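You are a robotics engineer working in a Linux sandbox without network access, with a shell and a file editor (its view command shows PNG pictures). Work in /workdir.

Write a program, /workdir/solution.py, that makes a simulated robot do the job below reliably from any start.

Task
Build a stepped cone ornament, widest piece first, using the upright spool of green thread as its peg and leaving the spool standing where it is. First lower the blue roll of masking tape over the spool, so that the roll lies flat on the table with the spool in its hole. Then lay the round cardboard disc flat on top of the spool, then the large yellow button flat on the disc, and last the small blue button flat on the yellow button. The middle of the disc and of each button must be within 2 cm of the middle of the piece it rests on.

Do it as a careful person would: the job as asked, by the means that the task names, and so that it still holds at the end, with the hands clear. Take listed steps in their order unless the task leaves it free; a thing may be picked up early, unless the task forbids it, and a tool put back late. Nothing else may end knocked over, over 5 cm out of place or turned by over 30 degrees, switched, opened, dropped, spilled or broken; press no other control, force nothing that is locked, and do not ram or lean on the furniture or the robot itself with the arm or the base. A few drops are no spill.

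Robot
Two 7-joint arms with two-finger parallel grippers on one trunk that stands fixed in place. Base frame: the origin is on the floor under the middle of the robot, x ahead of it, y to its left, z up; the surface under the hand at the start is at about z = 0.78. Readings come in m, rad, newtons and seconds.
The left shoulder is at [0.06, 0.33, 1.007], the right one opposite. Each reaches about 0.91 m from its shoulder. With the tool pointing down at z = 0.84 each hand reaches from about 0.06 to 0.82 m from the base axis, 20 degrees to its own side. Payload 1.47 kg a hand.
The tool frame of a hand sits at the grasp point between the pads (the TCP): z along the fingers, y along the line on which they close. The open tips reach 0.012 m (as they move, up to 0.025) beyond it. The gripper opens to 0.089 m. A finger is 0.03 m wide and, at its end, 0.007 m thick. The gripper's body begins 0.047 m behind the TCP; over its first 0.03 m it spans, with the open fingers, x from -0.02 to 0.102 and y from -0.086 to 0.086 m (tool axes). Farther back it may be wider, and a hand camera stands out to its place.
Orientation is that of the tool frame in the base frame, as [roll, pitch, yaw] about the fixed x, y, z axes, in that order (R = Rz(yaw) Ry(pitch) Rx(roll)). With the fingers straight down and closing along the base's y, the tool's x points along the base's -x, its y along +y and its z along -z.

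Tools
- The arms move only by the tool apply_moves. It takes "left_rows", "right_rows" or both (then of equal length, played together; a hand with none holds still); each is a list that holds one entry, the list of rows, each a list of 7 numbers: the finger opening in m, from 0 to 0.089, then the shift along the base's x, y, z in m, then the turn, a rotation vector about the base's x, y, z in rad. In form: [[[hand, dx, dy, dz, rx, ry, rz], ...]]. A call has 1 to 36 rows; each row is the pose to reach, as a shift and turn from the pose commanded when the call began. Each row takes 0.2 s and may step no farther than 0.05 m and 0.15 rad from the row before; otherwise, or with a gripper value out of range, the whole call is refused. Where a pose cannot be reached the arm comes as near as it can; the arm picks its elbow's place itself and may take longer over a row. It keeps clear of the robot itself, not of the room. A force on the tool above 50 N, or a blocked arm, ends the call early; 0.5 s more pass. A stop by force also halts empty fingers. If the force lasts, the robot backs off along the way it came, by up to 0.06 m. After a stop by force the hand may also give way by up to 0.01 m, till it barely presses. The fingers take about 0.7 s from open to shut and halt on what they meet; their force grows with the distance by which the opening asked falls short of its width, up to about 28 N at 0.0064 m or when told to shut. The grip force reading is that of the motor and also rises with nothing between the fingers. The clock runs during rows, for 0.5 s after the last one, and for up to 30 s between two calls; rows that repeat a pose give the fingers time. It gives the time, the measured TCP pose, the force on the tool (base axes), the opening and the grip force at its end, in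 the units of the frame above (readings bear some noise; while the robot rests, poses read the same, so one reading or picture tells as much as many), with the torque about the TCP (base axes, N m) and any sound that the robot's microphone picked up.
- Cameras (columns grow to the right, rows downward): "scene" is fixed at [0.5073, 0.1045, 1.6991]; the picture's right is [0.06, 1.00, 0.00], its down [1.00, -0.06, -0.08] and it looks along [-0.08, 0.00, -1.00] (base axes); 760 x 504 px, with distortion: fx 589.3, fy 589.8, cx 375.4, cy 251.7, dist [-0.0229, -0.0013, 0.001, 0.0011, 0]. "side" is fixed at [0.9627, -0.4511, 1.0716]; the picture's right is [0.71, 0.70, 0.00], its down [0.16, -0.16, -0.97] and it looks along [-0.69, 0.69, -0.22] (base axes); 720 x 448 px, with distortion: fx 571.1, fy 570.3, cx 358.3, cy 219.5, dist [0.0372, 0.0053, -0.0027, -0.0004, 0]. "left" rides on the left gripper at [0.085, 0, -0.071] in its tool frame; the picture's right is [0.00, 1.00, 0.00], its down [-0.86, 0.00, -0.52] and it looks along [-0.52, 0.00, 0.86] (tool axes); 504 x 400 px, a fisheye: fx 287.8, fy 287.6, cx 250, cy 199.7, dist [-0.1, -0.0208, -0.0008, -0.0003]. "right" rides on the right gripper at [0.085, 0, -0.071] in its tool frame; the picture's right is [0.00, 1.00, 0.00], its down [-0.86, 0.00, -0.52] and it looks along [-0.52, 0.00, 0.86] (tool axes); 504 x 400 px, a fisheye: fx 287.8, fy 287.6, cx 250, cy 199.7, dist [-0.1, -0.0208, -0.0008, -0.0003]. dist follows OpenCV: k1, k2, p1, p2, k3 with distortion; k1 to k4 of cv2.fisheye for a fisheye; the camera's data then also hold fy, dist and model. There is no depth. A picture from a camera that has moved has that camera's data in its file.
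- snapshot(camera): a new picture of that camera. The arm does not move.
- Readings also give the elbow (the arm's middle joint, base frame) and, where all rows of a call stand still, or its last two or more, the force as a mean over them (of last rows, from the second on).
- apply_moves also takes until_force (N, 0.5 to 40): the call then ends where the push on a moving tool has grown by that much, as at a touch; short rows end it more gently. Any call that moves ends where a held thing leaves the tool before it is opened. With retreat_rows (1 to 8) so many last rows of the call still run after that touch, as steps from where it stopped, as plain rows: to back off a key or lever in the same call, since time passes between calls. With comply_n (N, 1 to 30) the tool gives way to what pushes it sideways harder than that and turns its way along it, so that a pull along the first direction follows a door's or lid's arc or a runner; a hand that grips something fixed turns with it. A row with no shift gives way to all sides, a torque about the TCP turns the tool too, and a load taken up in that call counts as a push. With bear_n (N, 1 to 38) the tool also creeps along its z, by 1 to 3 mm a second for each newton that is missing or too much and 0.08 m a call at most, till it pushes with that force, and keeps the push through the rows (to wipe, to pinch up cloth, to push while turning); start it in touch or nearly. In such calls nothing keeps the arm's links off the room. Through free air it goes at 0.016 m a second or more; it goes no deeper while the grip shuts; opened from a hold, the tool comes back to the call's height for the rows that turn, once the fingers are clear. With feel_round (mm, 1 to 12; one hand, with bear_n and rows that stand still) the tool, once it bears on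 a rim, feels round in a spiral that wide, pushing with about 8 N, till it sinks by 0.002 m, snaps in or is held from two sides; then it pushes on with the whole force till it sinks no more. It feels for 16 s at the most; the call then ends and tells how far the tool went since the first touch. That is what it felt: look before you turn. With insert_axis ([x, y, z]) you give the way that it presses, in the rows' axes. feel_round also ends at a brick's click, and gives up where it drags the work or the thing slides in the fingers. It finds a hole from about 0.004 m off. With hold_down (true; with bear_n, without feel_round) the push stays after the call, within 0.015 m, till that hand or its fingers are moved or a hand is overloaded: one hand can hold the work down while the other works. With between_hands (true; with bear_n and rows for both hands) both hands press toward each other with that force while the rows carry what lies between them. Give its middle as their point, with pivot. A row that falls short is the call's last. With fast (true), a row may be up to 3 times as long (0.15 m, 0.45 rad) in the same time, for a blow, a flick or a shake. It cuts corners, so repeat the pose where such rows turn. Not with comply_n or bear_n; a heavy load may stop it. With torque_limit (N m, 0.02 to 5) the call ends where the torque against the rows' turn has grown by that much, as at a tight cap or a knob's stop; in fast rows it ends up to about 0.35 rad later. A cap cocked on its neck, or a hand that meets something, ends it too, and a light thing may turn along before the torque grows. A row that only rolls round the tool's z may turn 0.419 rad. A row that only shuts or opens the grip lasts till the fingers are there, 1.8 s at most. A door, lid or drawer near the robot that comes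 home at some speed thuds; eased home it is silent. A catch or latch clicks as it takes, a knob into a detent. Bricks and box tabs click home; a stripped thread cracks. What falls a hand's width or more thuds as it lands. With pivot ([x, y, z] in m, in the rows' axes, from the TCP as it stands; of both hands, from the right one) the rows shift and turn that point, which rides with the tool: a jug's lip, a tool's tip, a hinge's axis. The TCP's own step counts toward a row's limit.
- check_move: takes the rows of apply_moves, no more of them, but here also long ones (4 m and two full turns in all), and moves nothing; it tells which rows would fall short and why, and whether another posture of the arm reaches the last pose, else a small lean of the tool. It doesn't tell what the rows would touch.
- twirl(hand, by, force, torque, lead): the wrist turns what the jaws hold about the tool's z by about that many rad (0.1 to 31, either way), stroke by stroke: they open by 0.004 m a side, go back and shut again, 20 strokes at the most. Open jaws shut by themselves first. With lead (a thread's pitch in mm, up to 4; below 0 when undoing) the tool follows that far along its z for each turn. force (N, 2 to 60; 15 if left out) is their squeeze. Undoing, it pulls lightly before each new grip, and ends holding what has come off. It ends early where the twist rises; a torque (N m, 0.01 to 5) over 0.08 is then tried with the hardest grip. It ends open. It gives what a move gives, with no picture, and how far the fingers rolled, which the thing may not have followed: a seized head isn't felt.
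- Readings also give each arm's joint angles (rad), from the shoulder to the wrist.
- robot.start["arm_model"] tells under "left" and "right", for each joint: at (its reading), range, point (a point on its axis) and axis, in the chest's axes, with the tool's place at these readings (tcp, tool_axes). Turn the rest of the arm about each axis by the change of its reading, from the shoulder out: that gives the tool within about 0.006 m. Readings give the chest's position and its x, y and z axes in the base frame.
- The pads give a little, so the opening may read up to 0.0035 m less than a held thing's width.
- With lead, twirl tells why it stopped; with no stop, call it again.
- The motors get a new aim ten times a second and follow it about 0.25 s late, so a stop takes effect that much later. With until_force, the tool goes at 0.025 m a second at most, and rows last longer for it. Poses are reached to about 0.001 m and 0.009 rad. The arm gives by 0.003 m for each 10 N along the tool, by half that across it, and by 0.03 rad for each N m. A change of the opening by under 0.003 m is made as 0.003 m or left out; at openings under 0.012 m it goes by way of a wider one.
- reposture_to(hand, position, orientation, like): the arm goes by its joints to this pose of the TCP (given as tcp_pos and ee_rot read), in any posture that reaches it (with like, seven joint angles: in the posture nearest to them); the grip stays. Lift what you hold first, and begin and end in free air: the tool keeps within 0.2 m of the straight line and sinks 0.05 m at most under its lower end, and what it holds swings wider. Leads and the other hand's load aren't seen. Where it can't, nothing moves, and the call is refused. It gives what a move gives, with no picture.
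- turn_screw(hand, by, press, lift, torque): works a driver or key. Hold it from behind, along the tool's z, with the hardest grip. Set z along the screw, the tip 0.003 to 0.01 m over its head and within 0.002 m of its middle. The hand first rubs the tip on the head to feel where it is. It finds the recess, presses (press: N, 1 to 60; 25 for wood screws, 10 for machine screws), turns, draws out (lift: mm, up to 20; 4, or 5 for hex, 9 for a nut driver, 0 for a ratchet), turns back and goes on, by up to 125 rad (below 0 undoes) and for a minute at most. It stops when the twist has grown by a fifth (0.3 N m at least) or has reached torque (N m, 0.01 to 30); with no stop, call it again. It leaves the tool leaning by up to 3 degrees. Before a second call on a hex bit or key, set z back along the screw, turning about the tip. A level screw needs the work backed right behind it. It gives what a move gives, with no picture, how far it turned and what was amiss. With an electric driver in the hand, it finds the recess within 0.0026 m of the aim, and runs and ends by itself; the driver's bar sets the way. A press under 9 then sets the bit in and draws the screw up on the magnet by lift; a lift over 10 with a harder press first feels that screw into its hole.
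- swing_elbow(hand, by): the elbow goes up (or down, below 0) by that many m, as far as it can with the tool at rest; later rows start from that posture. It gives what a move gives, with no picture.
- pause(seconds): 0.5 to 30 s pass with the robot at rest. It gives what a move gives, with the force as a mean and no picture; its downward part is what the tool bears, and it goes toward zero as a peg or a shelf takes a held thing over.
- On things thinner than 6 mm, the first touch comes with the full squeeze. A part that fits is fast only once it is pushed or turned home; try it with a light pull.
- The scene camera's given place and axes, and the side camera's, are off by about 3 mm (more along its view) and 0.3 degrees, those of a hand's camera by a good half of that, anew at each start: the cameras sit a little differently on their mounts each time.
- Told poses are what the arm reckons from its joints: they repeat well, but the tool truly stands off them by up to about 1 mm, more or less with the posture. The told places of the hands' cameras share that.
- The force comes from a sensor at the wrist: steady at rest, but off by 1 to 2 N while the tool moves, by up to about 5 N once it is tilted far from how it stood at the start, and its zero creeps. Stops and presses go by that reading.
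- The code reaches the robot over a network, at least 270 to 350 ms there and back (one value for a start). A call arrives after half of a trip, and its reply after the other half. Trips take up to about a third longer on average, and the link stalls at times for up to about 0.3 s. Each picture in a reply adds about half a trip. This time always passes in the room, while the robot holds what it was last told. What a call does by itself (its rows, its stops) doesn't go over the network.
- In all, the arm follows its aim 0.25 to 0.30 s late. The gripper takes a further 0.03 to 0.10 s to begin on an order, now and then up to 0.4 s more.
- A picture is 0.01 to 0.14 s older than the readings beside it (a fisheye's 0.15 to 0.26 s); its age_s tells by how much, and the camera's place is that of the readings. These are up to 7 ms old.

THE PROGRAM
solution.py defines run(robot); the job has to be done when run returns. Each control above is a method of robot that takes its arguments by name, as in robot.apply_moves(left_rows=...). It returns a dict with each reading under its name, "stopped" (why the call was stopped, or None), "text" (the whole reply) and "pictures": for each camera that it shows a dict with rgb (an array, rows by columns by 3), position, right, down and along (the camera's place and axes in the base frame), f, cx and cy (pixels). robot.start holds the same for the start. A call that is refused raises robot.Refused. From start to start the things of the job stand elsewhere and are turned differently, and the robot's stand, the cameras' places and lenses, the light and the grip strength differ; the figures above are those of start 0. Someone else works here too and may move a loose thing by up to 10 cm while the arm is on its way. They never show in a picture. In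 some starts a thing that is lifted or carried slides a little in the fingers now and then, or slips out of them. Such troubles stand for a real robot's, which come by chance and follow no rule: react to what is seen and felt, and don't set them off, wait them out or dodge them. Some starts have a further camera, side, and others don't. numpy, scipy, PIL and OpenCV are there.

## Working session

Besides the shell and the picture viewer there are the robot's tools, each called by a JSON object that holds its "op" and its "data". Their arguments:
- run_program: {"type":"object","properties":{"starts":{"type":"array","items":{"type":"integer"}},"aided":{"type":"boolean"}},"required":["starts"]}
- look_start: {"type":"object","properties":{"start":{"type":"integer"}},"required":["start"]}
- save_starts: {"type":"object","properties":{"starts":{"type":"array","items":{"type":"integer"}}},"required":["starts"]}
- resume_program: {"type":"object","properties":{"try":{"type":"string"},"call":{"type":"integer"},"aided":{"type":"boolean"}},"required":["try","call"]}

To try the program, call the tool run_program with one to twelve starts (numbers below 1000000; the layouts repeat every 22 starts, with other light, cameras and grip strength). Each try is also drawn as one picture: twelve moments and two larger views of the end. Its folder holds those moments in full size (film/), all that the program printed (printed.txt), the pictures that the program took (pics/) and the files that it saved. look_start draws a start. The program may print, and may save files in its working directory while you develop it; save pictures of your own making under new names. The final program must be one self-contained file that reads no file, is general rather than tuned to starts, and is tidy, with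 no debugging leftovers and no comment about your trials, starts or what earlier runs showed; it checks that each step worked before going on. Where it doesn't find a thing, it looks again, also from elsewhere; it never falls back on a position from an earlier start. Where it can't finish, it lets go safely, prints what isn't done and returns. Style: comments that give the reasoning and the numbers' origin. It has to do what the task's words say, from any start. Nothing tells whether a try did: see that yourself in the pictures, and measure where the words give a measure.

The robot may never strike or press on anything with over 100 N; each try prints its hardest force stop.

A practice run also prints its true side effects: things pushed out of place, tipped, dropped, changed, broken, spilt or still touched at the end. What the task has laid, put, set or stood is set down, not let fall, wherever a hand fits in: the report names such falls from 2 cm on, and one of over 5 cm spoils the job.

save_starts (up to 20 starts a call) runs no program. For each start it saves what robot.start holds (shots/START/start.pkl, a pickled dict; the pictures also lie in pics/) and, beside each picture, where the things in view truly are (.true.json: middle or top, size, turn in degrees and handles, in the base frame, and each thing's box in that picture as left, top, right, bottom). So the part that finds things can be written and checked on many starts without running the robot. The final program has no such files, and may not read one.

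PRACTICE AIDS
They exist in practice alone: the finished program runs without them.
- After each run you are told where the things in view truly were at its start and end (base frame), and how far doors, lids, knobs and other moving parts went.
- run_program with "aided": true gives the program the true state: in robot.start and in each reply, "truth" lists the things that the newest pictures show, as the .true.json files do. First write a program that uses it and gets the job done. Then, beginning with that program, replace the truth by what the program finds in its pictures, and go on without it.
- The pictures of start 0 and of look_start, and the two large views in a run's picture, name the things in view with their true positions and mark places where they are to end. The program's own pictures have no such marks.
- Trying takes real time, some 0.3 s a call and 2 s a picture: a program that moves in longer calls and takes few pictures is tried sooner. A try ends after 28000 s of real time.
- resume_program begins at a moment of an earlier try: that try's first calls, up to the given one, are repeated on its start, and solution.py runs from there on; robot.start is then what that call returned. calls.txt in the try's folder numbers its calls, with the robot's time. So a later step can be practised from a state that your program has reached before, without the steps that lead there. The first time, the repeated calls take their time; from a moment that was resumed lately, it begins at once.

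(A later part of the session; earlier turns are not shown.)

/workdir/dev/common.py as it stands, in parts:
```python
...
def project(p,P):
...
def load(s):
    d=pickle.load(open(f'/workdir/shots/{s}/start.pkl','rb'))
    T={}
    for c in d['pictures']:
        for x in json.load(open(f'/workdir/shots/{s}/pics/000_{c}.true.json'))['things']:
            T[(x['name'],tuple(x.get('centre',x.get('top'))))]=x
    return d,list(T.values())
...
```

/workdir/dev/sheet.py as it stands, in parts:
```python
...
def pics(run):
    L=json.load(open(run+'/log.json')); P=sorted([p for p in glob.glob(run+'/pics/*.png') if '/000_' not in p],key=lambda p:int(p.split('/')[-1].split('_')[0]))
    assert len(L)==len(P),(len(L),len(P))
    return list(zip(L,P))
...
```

View /tmp/a.png

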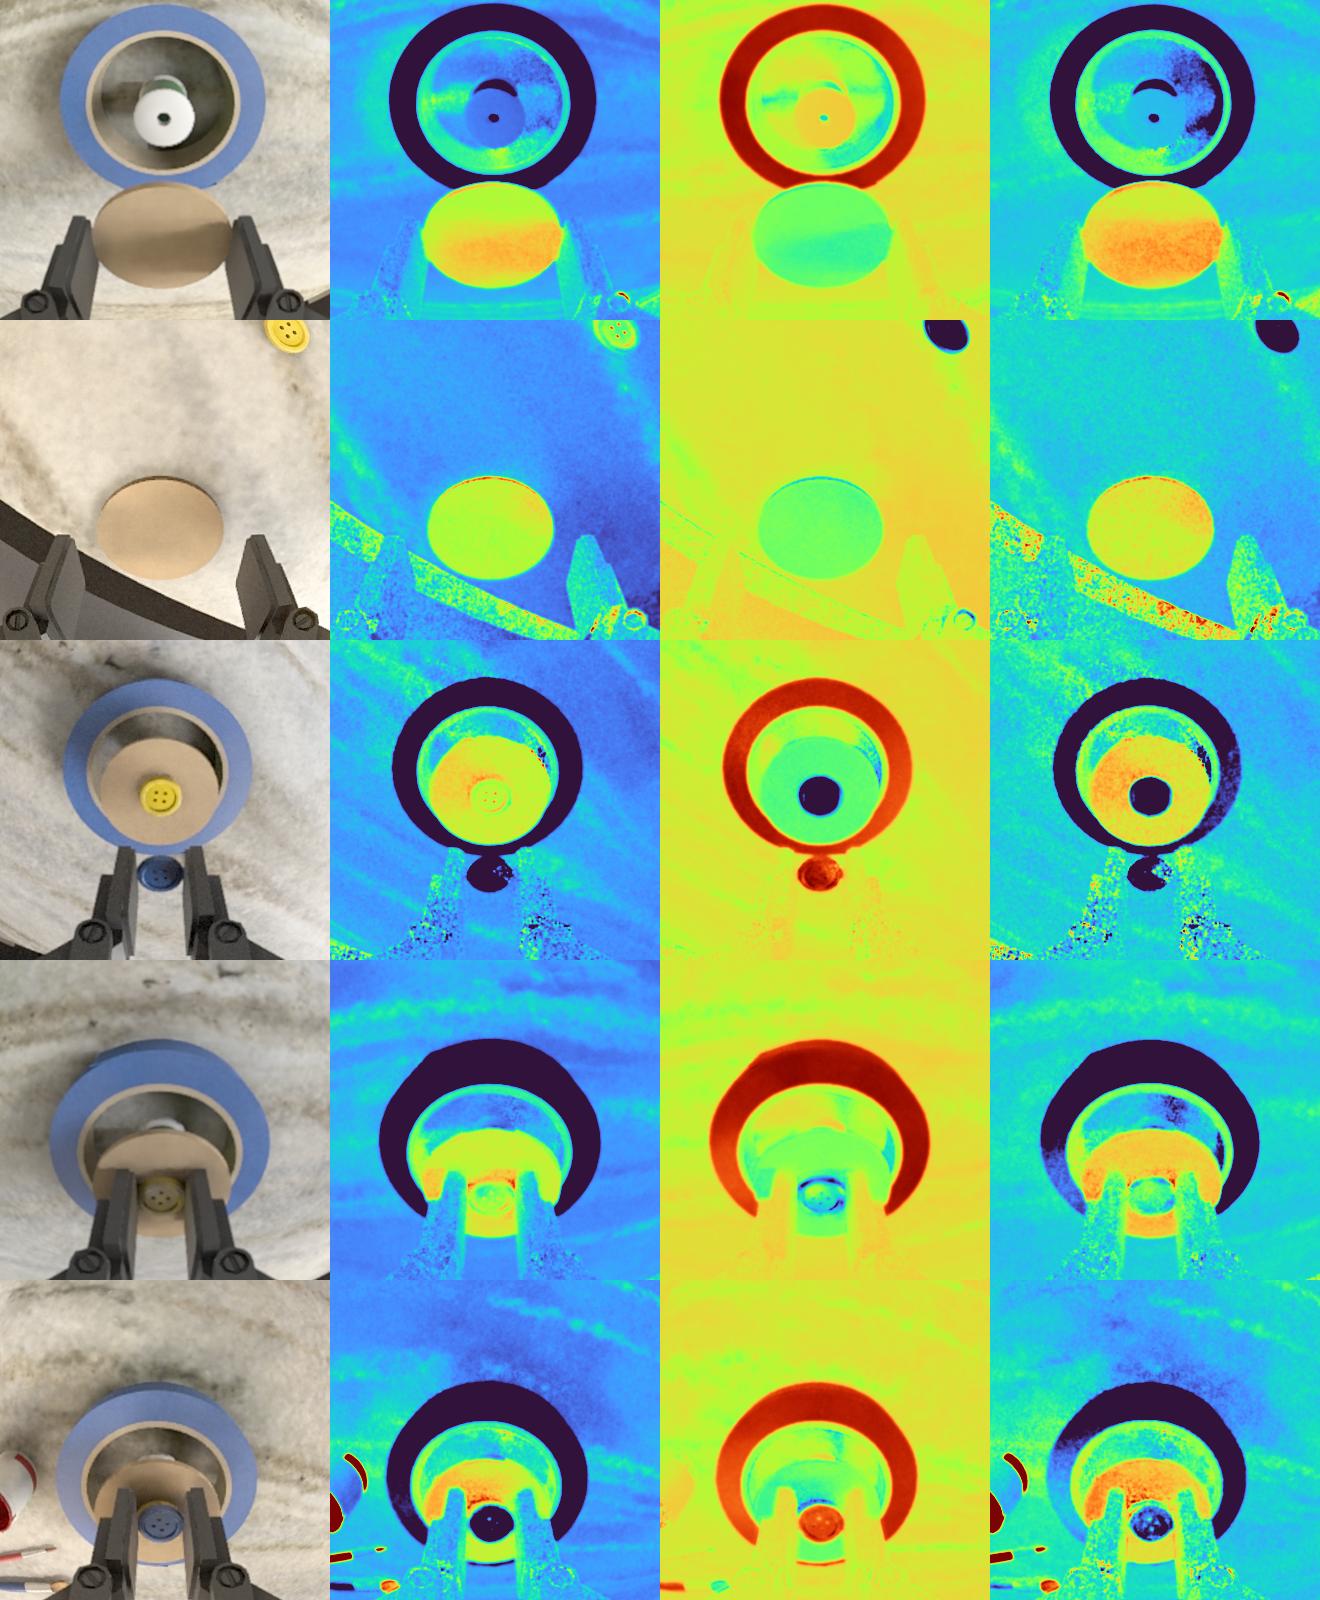

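```bash
cd /workdir; cat > dev/refcheck.py <<'E'
import sys,glob; sys.path.insert(0,'/workdir/dev')
from common import *; from sheet import pics
def loadpic(f):
    p=json.load(open(f[:-4]+'.json')); p={k:(np.array(v) if isinstance(v,list) else v) for k,v in p.items()}; p['rgb']=cv2.imread(f)[...,::-1].copy(); return p
if __name__=='__main__':
  g=np.stack(np.meshgrid(np.arange(0.42,0.8,0.006),np.arange(-0.3,0.3,0.006),[0.78]),-1).reshape(-1,3)
  for run in sorted(glob.glob('runs/00[46]_*')):
    out={}
    for cam,f in [(c,run+f'/pics/000_{c}.png') for c in('left','right','scene')]+[(l['cam'],f) for l,f in pics(run)]:
        p=loadpic(f); a=np.log(cv2.GaussianBlur(p['rgb'].astype(np.float32),(0,0),0.8)+4); H,W=a.shape[:2]
        ok=((g-p['position'])@p['along'])/np.linalg.norm(g-p['position'],axis=1)>0.6
        u=project(p,g[ok]).round().astype(int); u=u[(u[:,0]>=0)&(u[:,0]<W)&(u[:,1]>=0)&(u[:,1]<H)]
        t=a[u[:,1],u[:,0]]; t=t[t[:,1]>np.log(80)]
        if len(t)>200: out.setdefault(cam,[]).append([np.median(t[:,0]-t[:,1]),np.median(t[:,2]-t[:,1]),np.median(t[:,1])])
    for c,v in out.items():
        v=np.array(v)
        if len(v)>1: print(run[5:],c,v[0].round(2),'dev min',(v-v[0]).min(0).round(2),'max',(v-v[0]).max(0).round(2))
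E
python3 dev/refcheck.py
python3 - <<'E'
import sys,glob; sys.path.insert(0,'/workdir/dev')
from common import *; from sheet import pics; from refcheck import loadpic
rows=[]
for sel in (('roll','carry'),('roll','after'),('disc','carry')):
    r=[]
    for run in sorted(glob.glob('/workdir/runs/00[46]_*')):
        l,f=[(l,f) for l,f in pics(run) if (l['piece'],l['label'])==sel][0]
        p=loadpic(f); c=project(p,np.array(l['where']['spool'])+[0,0,0.015])
        r.append(cv2.resize(cv2.getRectSubPix(p['rgb'][...,::-1].copy(),(100,100),tuple(map(float,c))),(200,200),interpolation=cv2.INTER_CUBIC))
    rows.append(np.hstack(r))
cv2.imwrite('/tmp/a.png',np.vstack(rows))
E
```

```text
004_start0 left [ 0.06 -0.11  5.15] dev min [-0.   -0.02 -0.21] max [0.01 0.01 0.01]
004_start0 scene [ 0.05 -0.08  5.27] dev min [-0.   -0.   -0.08] max [0.   0.01 0.03]
004_start16 left [-0.04 -0.01  5.39] dev min [-0.02 -0.01 -0.18] max [0.01 0.03 0.  ]
004_start16 scene [-0.04 -0.01  5.15] dev min [-0.   -0.01 -0.07] max [0.01 0.01 0.01]
006_start1 left [ 0.08 -0.14  5.34] dev min [-0.01 -0.01 -0.35] max [0.01 0.02 0.  ]
006_start1 scene [ 0.04 -0.11  5.19] dev min [-0.  0.  0.] max [0.   0.01 0.02]
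006_start2 left [ 0.04 -0.12  5.26] dev min [-0.01 -0.02 -0.46] max [0.02 0.01 0.  ]
006_start2 right [ 0.03 -0.09  5.26] dev min [-0.01  0.    0.  ] max [0.   0.02 0.16]
006_start2 scene [ 0.02 -0.08  5.13] dev min [ 0.    0.   -0.06] max [0.   0.01 0.07]
006_start3 left [ 0.02 -0.06  5.2 ] dev min [-0.01 -0.02 -0.45] max [0.02 0.01 0.  ]
006_start3 scene [ 0.01 -0.05  5.04] dev min [-0.   -0.   -0.02] max [0.   0.01 0.  ]
006_start5 right [ 0.1  -0.19  5.09] dev min [-0.02  0.   -0.  ] max [0.   0.05 0.16]
006_start5 scene [ 0.08 -0.15  5.04] dev min [ 0. -0.  0.] max [0.   0.   0.09]
006_start6 right [ 0.05 -0.08  5.16] dev min [-0.01  0.   -0.21] max [0.   0.03 0.17]
006_start6 scene [-0.02 -0.06  5.12] dev min [ 0. -0. -0.] max [0.   0.   0.03]
006_start8 left [ 0.07 -0.18  5.15] dev min [-0.01  0.   -0.12] max [0.   0.02 0.07]
006_start8 right [ 0.06 -0.19  5.01] dev min [-0.  0.  0.] max [0.   0.01 0.17]
006_start8 scene [ 0.11 -0.2   5.06] dev min [-0.  0.  0.] max [0.   0.02 0.08]
```

View /tmp/a.png

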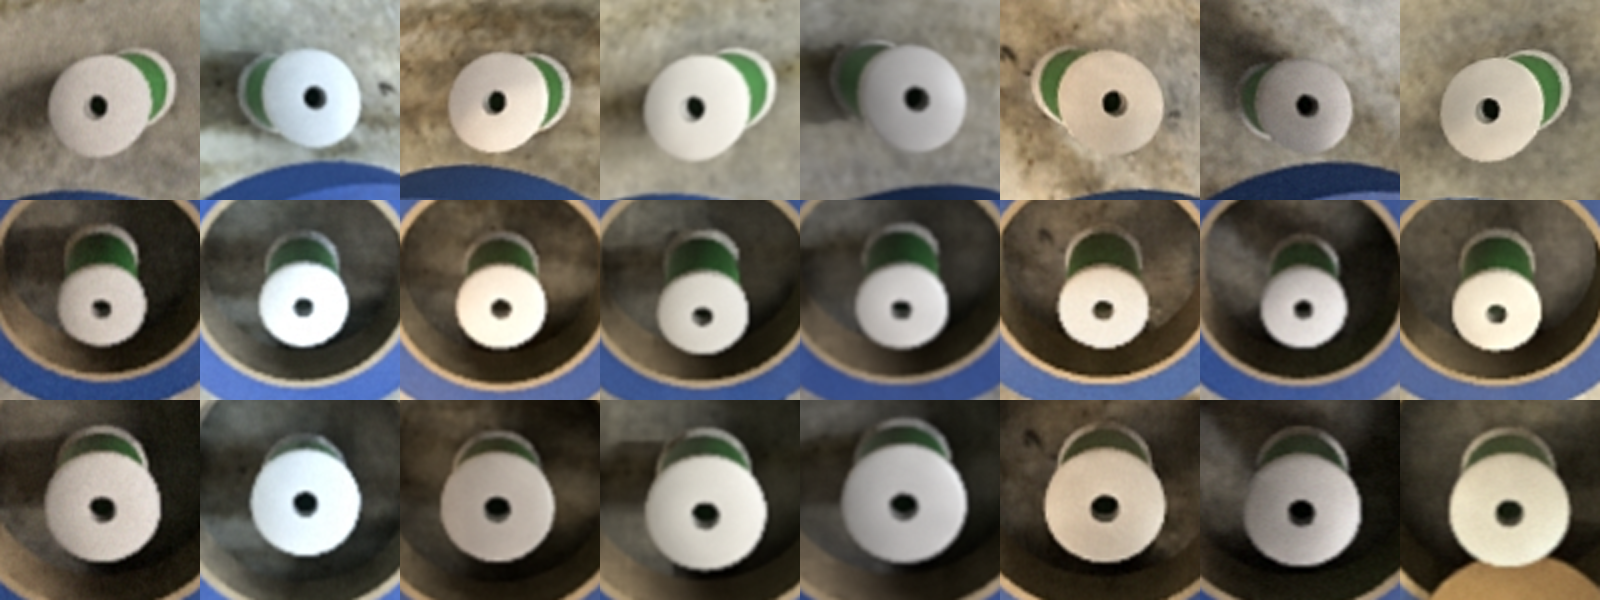

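```bash
cd /workdir && ls && ls dev runs && cat dev/aided.py
```

```text
dev
pics
runs
shots
solution.py
start0
dev:
aided.py
brief.sh
chroma.py
colours.py
common.py
inhand.py
refcheck.py
sheet.py

runs:
003_start0
004_start0
004_start16
005_start0
006_start1
006_start2
006_start3
006_start5
006_start6
006_start8
import json
from collections import namedtuple
import numpy as np
from scipy.spatial.transform import Rotation

TABLE_Z = 0.78
UP = np.array([0.0, 0.0, 1.0])
Piece = namedtuple("Piece", "name radius height")
ROLL = Piece("roll", 0.056, 0.025)
SPOOL = Piece("spool", 0.014, 0.043)
DISC = Piece("disc", 0.030, 0.004)
YELLOW = Piece("yellow", 0.011, 0.004)
BLUE = Piece("blue", 0.011, 0.004)
Pose = namedtuple("Pose", "pos yaw lean")

def heading(a): return np.array([np.cos(a), np.sin(a), 0.0])
def tool_axes(yaw, lean):
    return Rotation.from_euler("xyz", [np.pi, -lean, yaw])
def tip_reach(opening):
    return 0.0253 - 0.055 + np.sqrt(0.055**2 - ((opening - 0.017) / 2) ** 2)
def tip_drop(opening, lean):
    return tip_reach(opening) * np.cos(lean) + 0.015 * abs(np.sin(lean))

class Arm:
    def __init__(self, robot, side):
        self.robot, self.side, self.reply = robot, side, robot.start
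        self.sign = 1 if side == "left" else -1
        self.shoulder = np.array([0.06, 0.33 * self.sign, 1.007])
        self.opening = 0.089
        self.sync()
    def read(self, what): return self.reply[f"{self.side}_{what}"]
    def azimuth(self, pos): return np.arctan2(pos[1] - self.shoulder[1], pos[0] - self.shoulder[0])
    def sync(self):
        self.pos = np.array(self.read("tcp_pos"))
        self.axes = Rotation.from_euler("xyz", self.read("ee_rot"))
        _, pitch, yaw = self.read("ee_rot")
        rough = self.azimuth(self.pos) + self.sign * self.read("joint angles")[6]
        self.yaw = yaw + 2 * np.pi * np.round((rough - yaw) / (2 * np.pi))
        self.lean = -pitch
    def stretch(self, pose):
        z = tool_axes(pose.yaw, pose.lean).apply(UP)
        v = pose.pos - 0.247 * z - self.shoulder
        a = v @ z
        return np.hypot(a, np.linalg.norm(v - a * z) - 0.076)
    def move(self, *poses, opening=None, step=0.04, until_force=None, wait=0):
        if opening is not None: self.opening = opening
        path, last = [], Pose(self.pos, self.yaw, self.lean)
        for pose in poses:
            if not isinstance(pose, Pose): pose = Pose(np.array(pose), last.yaw, last.lean)
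            turn = np.hypot(pose.yaw - last.yaw, pose.lean - last.lean)
            n = int(max(1, np.ceil(np.linalg.norm(pose.pos - last.pos) / step), np.ceil(turn / 0.135)))
            path += [Pose(*(a + (b - a) * k / n for a, b in zip(last, pose))) for k in range(1, n + 1)]
            last = pose
        path += [last] * wait
        size = 36 if np.ptp([p.yaw for p in path]) < 2.5 else 20
        for i in range(0, len(path), size):
            part = path[i:i + size]
            rows = [[float(self.opening), *map(float, p.pos - self.pos), *map(float, (tool_axes(p.yaw, p.lean) * self.axes.inv()).as_rotvec())] for p in part]
            extra = {"until_force": until_force} if until_force else {}
            self.reply = self.robot.apply_moves(**{f"{self.side}_rows": [rows]}, **extra)
            r = self.reply
            print(f"  {r['time']:.1f} {self.side} ->", np.round(part[-1].pos, 4), round(part[-1].yaw, 2), round(part[-1].lean, 2), round(self.opening, 4), '|', self.read('tcp_pos'), self.read('ee_rot'), 'w', self.read('grip_width'), self.read('grasp_force'), 'F', self.read('contact_force'), 'q', self.read('joint angles'), (r['stopped'] or '')[:110], [k+': '+str(r[k]) for k in r if not k.startswith(('left_','right_','chest','text','time','truth','pict','stopped')) and 'joints allow' not in k])
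            self.pos, self.yaw, self.lean = part[-1]
            self.axes = tool_axes(self.yaw, self.lean)
            if r["stopped"]:
                if until_force: self.pos = np.array([*self.pos[:2], self.read("tcp_pos")[2]])
                else: self.sync()
                return False
            if np.linalg.norm(self.pos - self.read("tcp_pos")) > 0.003:
                print('   SHORT'); self.sync()
        return True
    def park(self):
        home = np.array([0.30, 0.48 * self.sign, 1.05])
        if np.linalg.norm(self.pos - home) > 0.01:
            self.move(self.pos + max(0, 0.93 - self.pos[2]) * UP, Pose(home, 0.0, 0.0), opening=0.089)

def run(robot):
    arms = [Arm(robot, "left"), Arm(robot, "right")]
    where, log = {}, []
    def note(truth):
        tab = [x for x in robot.start['truth'] if 'table' in x['name']][0]['top']
        B = []
        for x in truth:
            n = {'masking tape': ROLL, 'cardboard disc': DISC, 'thread spool': SPOOL}.get(x['name'])
            if n: where[n] = np.array(x['centre']); info[n.name] = x
            if x['name'] == 'button' and not any(np.hypot(x['centre'][0]-tab[0]-a, x['centre'][1]-tab[1]-b) < 0.004 for a, b in ((-0.09,-0.262),(-0.107,-0.335),(-0.116,-0.372))): B.append(x)
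        if YELLOW not in where:
            p = robot.start['pictures']['scene']
            def col(x):
                d = np.array(x['centre']) - p['position']; u = int(p['cx'] + p['f'] * (d @ p['right']) / (d @ p['along'])); v = int(p['cy'] + p['f'] * (d @ p['down']) / (d @ p['along']))
                c = p['rgb'][v-3:v+4, u-3:u+4].reshape(-1, 3).mean(0); return c[2] / c[0]
            B.sort(key=col); where[YELLOW], where[BLUE] = (np.array(b['centre']) for b in B)
        else:
            cost = lambda a, x: np.linalg.norm(where[a] - x['centre']) ** 0.5
            if len(B) == 2:
                if cost(YELLOW, B[0]) + cost(BLUE, B[1]) > cost(YELLOW, B[1]) + cost(BLUE, B[0]): B.reverse()
                where[YELLOW], where[BLUE] = (np.array(b['centre']) for b in B); info['yellow'], info['blue'] = B
            elif B:
                k = min((YELLOW, BLUE), key=lambda a: cost(a, B[0]))
                if cost(k, B[0]) > 0.05 and cur[0] in (YELLOW, BLUE): k = cur[0]
                where[k] = np.array(B[0]['centre']); info[k.name] = B[0]
    info, cur = {}, [None]
    note(robot.start['truth'])
    def look(arm, label, cam=None):
        r = robot.snapshot(camera=cam or arm.side); note(r['truth'])
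        log.append(dict(label=label, piece=cur[0].name, cam=cam or arm.side, where={k.name: v.tolist() for k, v in where.items()}, tilt={k: v['tilt'] for k, v in info.items()}, tcp=arm.read('tcp_pos'), rot=arm.read('ee_rot'), width=arm.read('grip_width')))
        json.dump(log, open('log.json', 'w'))
        x = info.get(cur[0].name, {})
        print(' look', label, where[cur[0]], 'tilt', x.get('tilt'), 'in tool', np.round(Rotation.from_euler('xyz', arm.read('ee_rot')).inv().apply(where[cur[0]] - arm.read('tcp_pos')), 4))
    def grip_pose(arm, piece, at, foot, lean, side, dyaw=0):
        yaw = arm.azimuth(at) + dyaw
        R = tool_axes(yaw, lean)
        if piece is ROLL:
            z = foot + 0.006 + tip_drop(0.02, lean)
            xy = at + side * 0.0455 * R.apply([0, 1, 0]) - heading(yaw) * 0.015 * np.sin(lean)
        else:
            z = foot - 0.0002 + tip_drop(2 * piece.radius, lean)
            xy = at - R.apply([-min(0.011, 0.06 * lean), 0, tip_reach(2 * piece.radius) - 0.002])
        return Pose(np.array([xy[0], xy[1], z]), yaw, lean)
    for a in arms: a.park()
    for piece, below, foot in ((ROLL, SPOOL, 0), (DISC, SPOOL, 0.043), (YELLOW, DISC, 0.047), (BLUE, YELLOW, 0.051)):
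        cur[0] = piece
        for attempt in range(4):
            plans = []
            if where[piece][2] > 0.795 or np.linalg.norm(where[piece][:2] - where[SPOOL][:2]) < 0.075: print('GIVE UP', where); return
            for arm in arms:
                for lean in np.radians([0, 3, 6, 9, 12, 15]):
                    for side in (1, -1):
                        a = grip_pose(arm, piece, where[piece], TABLE_Z + 0.02, lean, side); b = grip_pose(arm, piece, where[SPOOL], TABLE_Z + 0.075, lean, side)
                        s = max(arm.stretch(a), arm.stretch(b))
                        if s < 0.634: plans.append((lean * 10 + s, arm.side, lean, side))
            print(piece.name, min(plans))
            _, name, lean, side = min(plans); arm = arms[name == 'right']; arms[name == 'left'].park()
            w0 = 0.045 if piece is ROLL else 2 * piece.radius + 0.010
            g = grip_pose(arm, piece, where[piece], TABLE_Z, lean, side)
            lp = np.array([*where[piece][:2], TABLE_Z + 0.13])
            while arm.stretch(g._replace(pos=lp)) > 0.63: lp -= 0.005 * heading(arm.azimuth(lp))
            arm.move(g._replace(pos=lp), opening=0.089); look(arm, 'high')
            for k in range(3):
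                g = grip_pose(arm, piece, where[piece], TABLE_Z, lean, side); old = where[piece]
                arm.move(g._replace(pos=g.pos + (0.015 + piece.height) * UP), opening=w0); look(arm, 'low')
                if np.linalg.norm(old - where[piece]) < 0.002: break
            if piece is ROLL:
                arm.move(g, step=0.005, until_force=4)
            else:
                z = TABLE_Z + tip_drop(w0, lean)
                arm.move([*g.pos[:2], z + 0.006], step=0.01)
                arm.move([*g.pos[:2], z - 0.004], step=0.001, until_force=2)
                print(' table at', arm.pos[2] - tip_drop(w0, lean))
                arm.move(arm.pos + (g.pos[2] - z) * UP)
            arm.move(arm.pos, opening=0.0 if piece is ROLL else 2 * piece.radius - 0.008)
            look(arm, 'gripped')
            off = arm.pos[2] - TABLE_Z
            up = arm.pos + 0.075 * UP
            while arm.stretch(g._replace(pos=up)) > 0.634: up -= 0.005 * heading(arm.azimuth(up))
            ok = arm.move(arm.pos + 0.01 * UP, step=0.005) and arm.move(up, step=0.02)
            look(arm, 'lifted')
            t = grip_pose(arm, piece, where[below], TABLE_Z + foot, lean, side)
            lp = np.array([*t.pos[:2], TABLE_Z + off + 0.078]) - heading(t.yaw) * (piece.radius + 0.012)
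            ok = ok and arm.move(t._replace(pos=lp), step=0.025)
            look(arm, 'carry')
            if not ok or arm.read('grip_width') < 2 * piece.radius - 0.006 and piece is not ROLL or arm.read('grip_width') < 0.01:
                print(' LOST'); look(arm, 'lost', 'scene'); arm.move(arm.pos + 0.03 * UP, opening=0.089); continue
            d = where[below] - where[piece]; d[2] = 0
            rest = TABLE_Z + foot + piece.height / 2 - where[piece][2]
            goal = arm.pos + d + rest * UP
            arm.move(goal + (0.055 if piece is ROLL else 0.012) * UP, step=0.015); look(arm, 'over')
            if arm.read('grasp_force') < 5:
                print(' LOST'); look(arm, 'lost', 'scene'); arm.move(arm.pos + 0.06 * UP); continue
            if piece is ROLL: arm.move(goal + 0.006 * UP, step=0.005, until_force=3)
            else: arm.move(goal + 0.005 * UP, step=0.004)
            arm.move(goal - 0.004 * UP, step=0.001, until_force=2)
            print(' rest error', arm.pos[2] - goal[2])
            look(arm, 'touch')
            if arm.read('grasp_force') < 5:
                print(' LOST'); look(arm, 'lost', 'scene'); arm.move(arm.pos + 0.06 * UP); continue
            arm.move(arm.pos, opening=arm.read('grip_width') + (0.007 if piece is ROLL else 0.010))
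            arm.move(arm.pos + 0.012 * UP, step=0.004)
            arm.move(arm.pos + (0.04 if piece is ROLL else 0.005) * UP, step=0.01)
            lp = np.array([*where[SPOOL][:2], TABLE_Z + 0.13])
            while arm.stretch(t._replace(pos=lp)) > 0.63: lp -= 0.005 * heading(arm.azimuth(lp))
            arm.move(lp, opening=0.089); look(arm, 'after')
            look(arm, 'after_scene', 'scene')
            break
    for a in arms: a.park()
    look(arm, 'end', 'scene')
```

```bash
cd /workdir && for f in dev/common.py dev/sheet.py dev/refcheck.py dev/inhand.py dev/brief.sh; do echo "### $f"; cat $f; done; nproc; python3 -c "import cv2, scipy, numpy; print(cv2.__version__, scipy.__version__, numpy.__version__)"
```

```text
### dev/common.py
import json,pickle,cv2,numpy as np
def project(p,P):
    P=np.asarray(P,float); d=P-np.asarray(p['position'])
    x,y,z=d@np.asarray(p['right']),d@np.asarray(p['down']),d@np.asarray(p['along'])
    k=p['dist']
    if p['model']=='fisheye':
        r=np.hypot(x,y)+1e-12; t=np.arctan2(r,z); t2=t*t
        s=t*(1+t2*(k[0]+t2*(k[1]+t2*(k[2]+t2*k[3]))))/r; a,b=x*s,y*s
    else:
        x,y=x/z,y/z; r2=x*x+y*y; s=1+r2*(k[0]+r2*(k[1]+r2*k[4]))
        a=x*s+2*k[2]*x*y+k[3]*(r2+2*x*x); b=y*s+k[2]*(r2+2*y*y)+2*k[3]*x*y
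    return np.stack([p['cx']+p['f']*a,p['cy']+p['fy']*b],-1)
def load(s):
    d=pickle.load(open(f'/workdir/shots/{s}/start.pkl','rb'))
    T={}
    for c in d['pictures']:
        for x in json.load(open(f'/workdir/shots/{s}/pics/000_{c}.true.json'))['things']:
            T[(x['name'],tuple(x.get('centre',x.get('top'))))]=x
    return d,list(T.values())
def truth(s):
    d,T=load(s%22); out={}; B=[]
    tab=[x for x in T if 'table' in x['name']][0]['top']
    for x in T:
        n={'masking tape':'roll','cardboard disc':'disc','thread spool':'spool'}.get(x['name'])
        if n: out[n]=np.array(x['centre'])
        if x['name']=='button' and not (abs(x['centre'][0]-tab[0]+0.103)<0.02 and x['centre'][1]-tab[1]<-0.255):
            u=project(d['pictures']['scene'],x['centre']).round().astype(int); c=d['pictures']['scene']['rgb'][u[1]-3:u[1]+4,u[0]-3:u[0]+4].reshape(-1,3).mean(0)
            B.append((c[2]/c[0],x['centre']))
    B.sort(); assert len(B)==2; out['yellow']=np.array(B[0][1]); out['blue']=np.array(B[1][1])
    out['table']=np.array(tab)
    return out
### dev/sheet.py
import sys,json,glob,cv2,numpy as np
def pics(run):
    L=json.load(open(run+'/log.json')); P=sorted([p for p in glob.glob(run+'/pics/*.png') if '/000_' not in p],key=lambda p:int(p.split('/')[-1].split('_')[0]))
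    assert len(L)==len(P),(len(L),len(P))
    return list(zip(L,P))
if __name__=='__main__':
    run=sys.argv[1]; labels=sys.argv[2].split(',')
    ims=[]
    for l,p in pics(run):
        if l['label'] in labels:
            im=cv2.resize(cv2.imread(p),(378,300),interpolation=cv2.INTER_AREA); cv2.putText(im,l['piece']+' '+l['label'],(5,20),0,0.6,(0,0,255),2); ims.append(im)
    n=len(labels)
    while len(ims)%n: ims.append(ims[0]*0)
    cv2.imwrite('/tmp/a.png',np.vstack([np.hstack(ims[i:i+n]) for i in range(0,len(ims),n)]))
### dev/refcheck.py
import sys,glob; sys.path.insert(0,'/workdir/dev')
from common import *; from sheet import pics
def loadpic(f):
    p=json.load(open(f[:-4]+'.json')); p={k:(np.array(v) if isinstance(v,list) else v) for k,v in p.items()}; p['rgb']=cv2.imread(f)[...,::-1].copy(); return p
if __name__=='__main__':
  g=np.stack(np.meshgrid(np.arange(0.42,0.8,0.006),np.arange(-0.3,0.3,0.006),[0.78]),-1).reshape(-1,3)
  for run in sorted(glob.glob('runs/00[46]_*')):
    out={}
    for cam,f in [(c,run+f'/pics/000_{c}.png') for c in('left','right','scene')]+[(l['cam'],f) for l,f in pics(run)]:
        p=loadpic(f); a=np.log(cv2.GaussianBlur(p['rgb'].astype(np.float32),(0,0),0.8)+4); H,W=a.shape[:2]
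        ok=((g-p['position'])@p['along'])/np.linalg.norm(g-p['position'],axis=1)>0.6
        u=project(p,g[ok]).round().astype(int); u=u[(u[:,0]>=0)&(u[:,0]<W)&(u[:,1]>=0)&(u[:,1]<H)]
        t=a[u[:,1],u[:,0]]; t=t[t[:,1]>np.log(80)]
        if len(t)>200: out.setdefault(cam,[]).append([np.median(t[:,0]-t[:,1]),np.median(t[:,2]-t[:,1]),np.median(t[:,1])])
    for c,v in out.items():
        v=np.array(v)
        if len(v)>1: print(run[5:],c,v[0].round(2),'dev min',(v-v[0]).min(0).round(2),'max',(v-v[0]).max(0).round(2))
### dev/inhand.py
import sys,json,numpy as np
from scipy.spatial.transform import Rotation as R
for run in sys.argv[1:]:
    L=json.load(open(run+'/log.json')); out=[]; base=None; prev=None
    for l in L:
        p=np.array(l['where'][l['piece']]); t=R.from_euler('xyz',l['rot']).inv().apply(p-l['tcp'])*1000
        if prev is not None and l['label'] in('high','low'):
            for k in l['where']:
                d=np.linalg.norm(np.array(l['where'][k])-prev[k])
                if d>0.008: out.append(f"[{k} MOVED {d*1000:.0f} at {l['piece']} {l['label']}]")
        prev=l['where']
        if l['label']=='gripped': base=t; out.append('|'+l['piece'])
        elif l['label'] in('lifted','carry','over','touch'):
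            d=t-base
            if np.abs(d).max()>1.9 or l['tilt'].get(l['piece'],0)>1: out.append(f"{l['label']}:{d.round(0).astype(int).tolist()}t{l['tilt'].get(l['piece'])}")
    print(run.split('/')[-1],' '.join(out))
### dev/brief.sh
#!/bin/bash
sed -E 's/ q \[[^]]*\]//; s/\| \[([^]]*)\] \[[^]]*\]/| [\1]/; s/stopped in row ([0-9]+) \([a-z]+ hand\): /STOP \1 /; s/the force on the tool changed by as much as was asked.*/touch/; s/; the commanded.*//; s/ \[\]$//' "$1"
2
4.12.0 1.16.1 2.3.5
```

```bash
cd /workdir && python3 dev/sheet.py runs/006_start1 high,low,gripped,carry,over,after && ls runs/006_start1 && cat start0/pics/000_scene.true.json 2>/dev/null | head -50; python3 -c "
import pickle
d=pickle.load(open('shots/0/start.pkl','rb'))
print(d.keys()); print(d['text'][:3000])
for k,v in d['pictures'].items(): print(k,{a:b for a,b in v.items() if a!='rgb'})"
```

```text
calls.txt
film
film.png
log.json
pics
printed.txt
solution.py
dict_keys(['stopped', 'text', 'time', 'left_tcp_pos', 'left_ee_rot', 'left_contact_force', 'left_ft_torque', 'left_grip_width', 'left_grasp_force', 'left_joint angles', 'left_elbow', 'right_tcp_pos', 'right_ee_rot', 'right_contact_force', 'right_ft_torque', 'right_grip_width', 'right_grasp_force', 'right_joint angles', 'right_elbow', 'chest position', 'chest axes', 'pictures', 'arm_model'])
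time: 0.0
left_tcp_pos: [0.3837, 0.2593, 1.0636]
left_ee_rot: [3.141, 0.0, -3.14]
left_contact_force: [0.0, 0.0, 0.0]
left_ft_torque: [0.0, 0.0, 0.0]
left_grip_width: 0.0887
left_grasp_force: 0.1
left_joint angles: [0.801, -0.569, -0.44, 2.229, -0.232, 1.443, -2.686]
left_elbow: [-0.006, 0.4299, 1.2791]
right_tcp_pos: [0.4439, -0.1302, 1.0352]
right_ee_rot: [-3.142, -0.002, -3.14]
right_contact_force: [0.0, 0.0, 0.0]
right_ft_torque: [0.0, 0.0, 0.0]
right_grip_width: 0.0887
right_grasp_force: 0.2
right_joint angles: [1.0, -0.176, -0.48, 2.012, -0.084, 1.29, -2.592]
right_elbow: [0.077, -0.3481, 1.304]
chest position: [0.0, 0.0002, 1.007]
chest axes: [[1.0, -0.0002, 0.0], [0.0002, 1.0, 0.0], [0.0, 0.0, 1.0]]
scene {'position': array([0.5073, 0.1045, 1.6991]), 'right': array([0.0623, 0.9981, 0.    ]), 'down': array([ 0.9951, -0.0621, -0.0773]), 'along': array([-0.0772,  0.0048, -0.997 ]), 'f': 589.3, 'cx': 375.4, 'cy': 251.7, 'fy': 589.8, 'dist': array([-0.0229, -0.0013,  0.001 ,  0.0011,  0.    ]), 'model': 'radial', 'age_s': 0.123}
right {'position': array([ 0.3595, -0.129 ,  1.1073]), 'right': array([-5.0e-04,  1.0e+00, -1.4e-03]), 'down': array([0.8558, 0.0011, 0.5174]), 'along': array([ 0.5174, -0.0009, -0.8558]), 'f': 287.8, 'cx': 250.0, 'cy': 199.7, 'fy': 287.6, 'dist': array([-0.1   , -0.0208, -0.0008, -0.0003]), 'model': 'fisheye', 'age_s': 0.178}
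left {'position': array([0.2993, 0.2595, 1.1345]), 'right': array([-6.e-04,  1.e+00, -1.e-03]), 'down': array([0.8557, 0.0011, 0.5175]), 'along': array([ 5.175e-01, -5.000e-04, -8.557e-01]), 'f': 287.8, 'cx': 250.0, 'cy': 199.7, 'fy': 287.6, 'dist': array([-0.1   , -0.0208, -0.0008, -0.0003]), 'model': 'fisheye', 'age_s': 0.206}
side {'position': array([ 0.9627, -0.4511,  1.0716]), 'right': array([0.7112, 0.703 , 0.    ]), 'down': array([ 0.1573, -0.1592, -0.9746]), 'along': array([-0.6851,  0.6932, -0.2238]), 'f': 571.1, 'cx': 358.3, 'cy': 219.5, 'fy': 570.3, 'dist': array([ 0.0372,  0.0053, -0.0027, -0.0004,  0.    ]), 'model': 'radial', 'age_s': 0.132}
```

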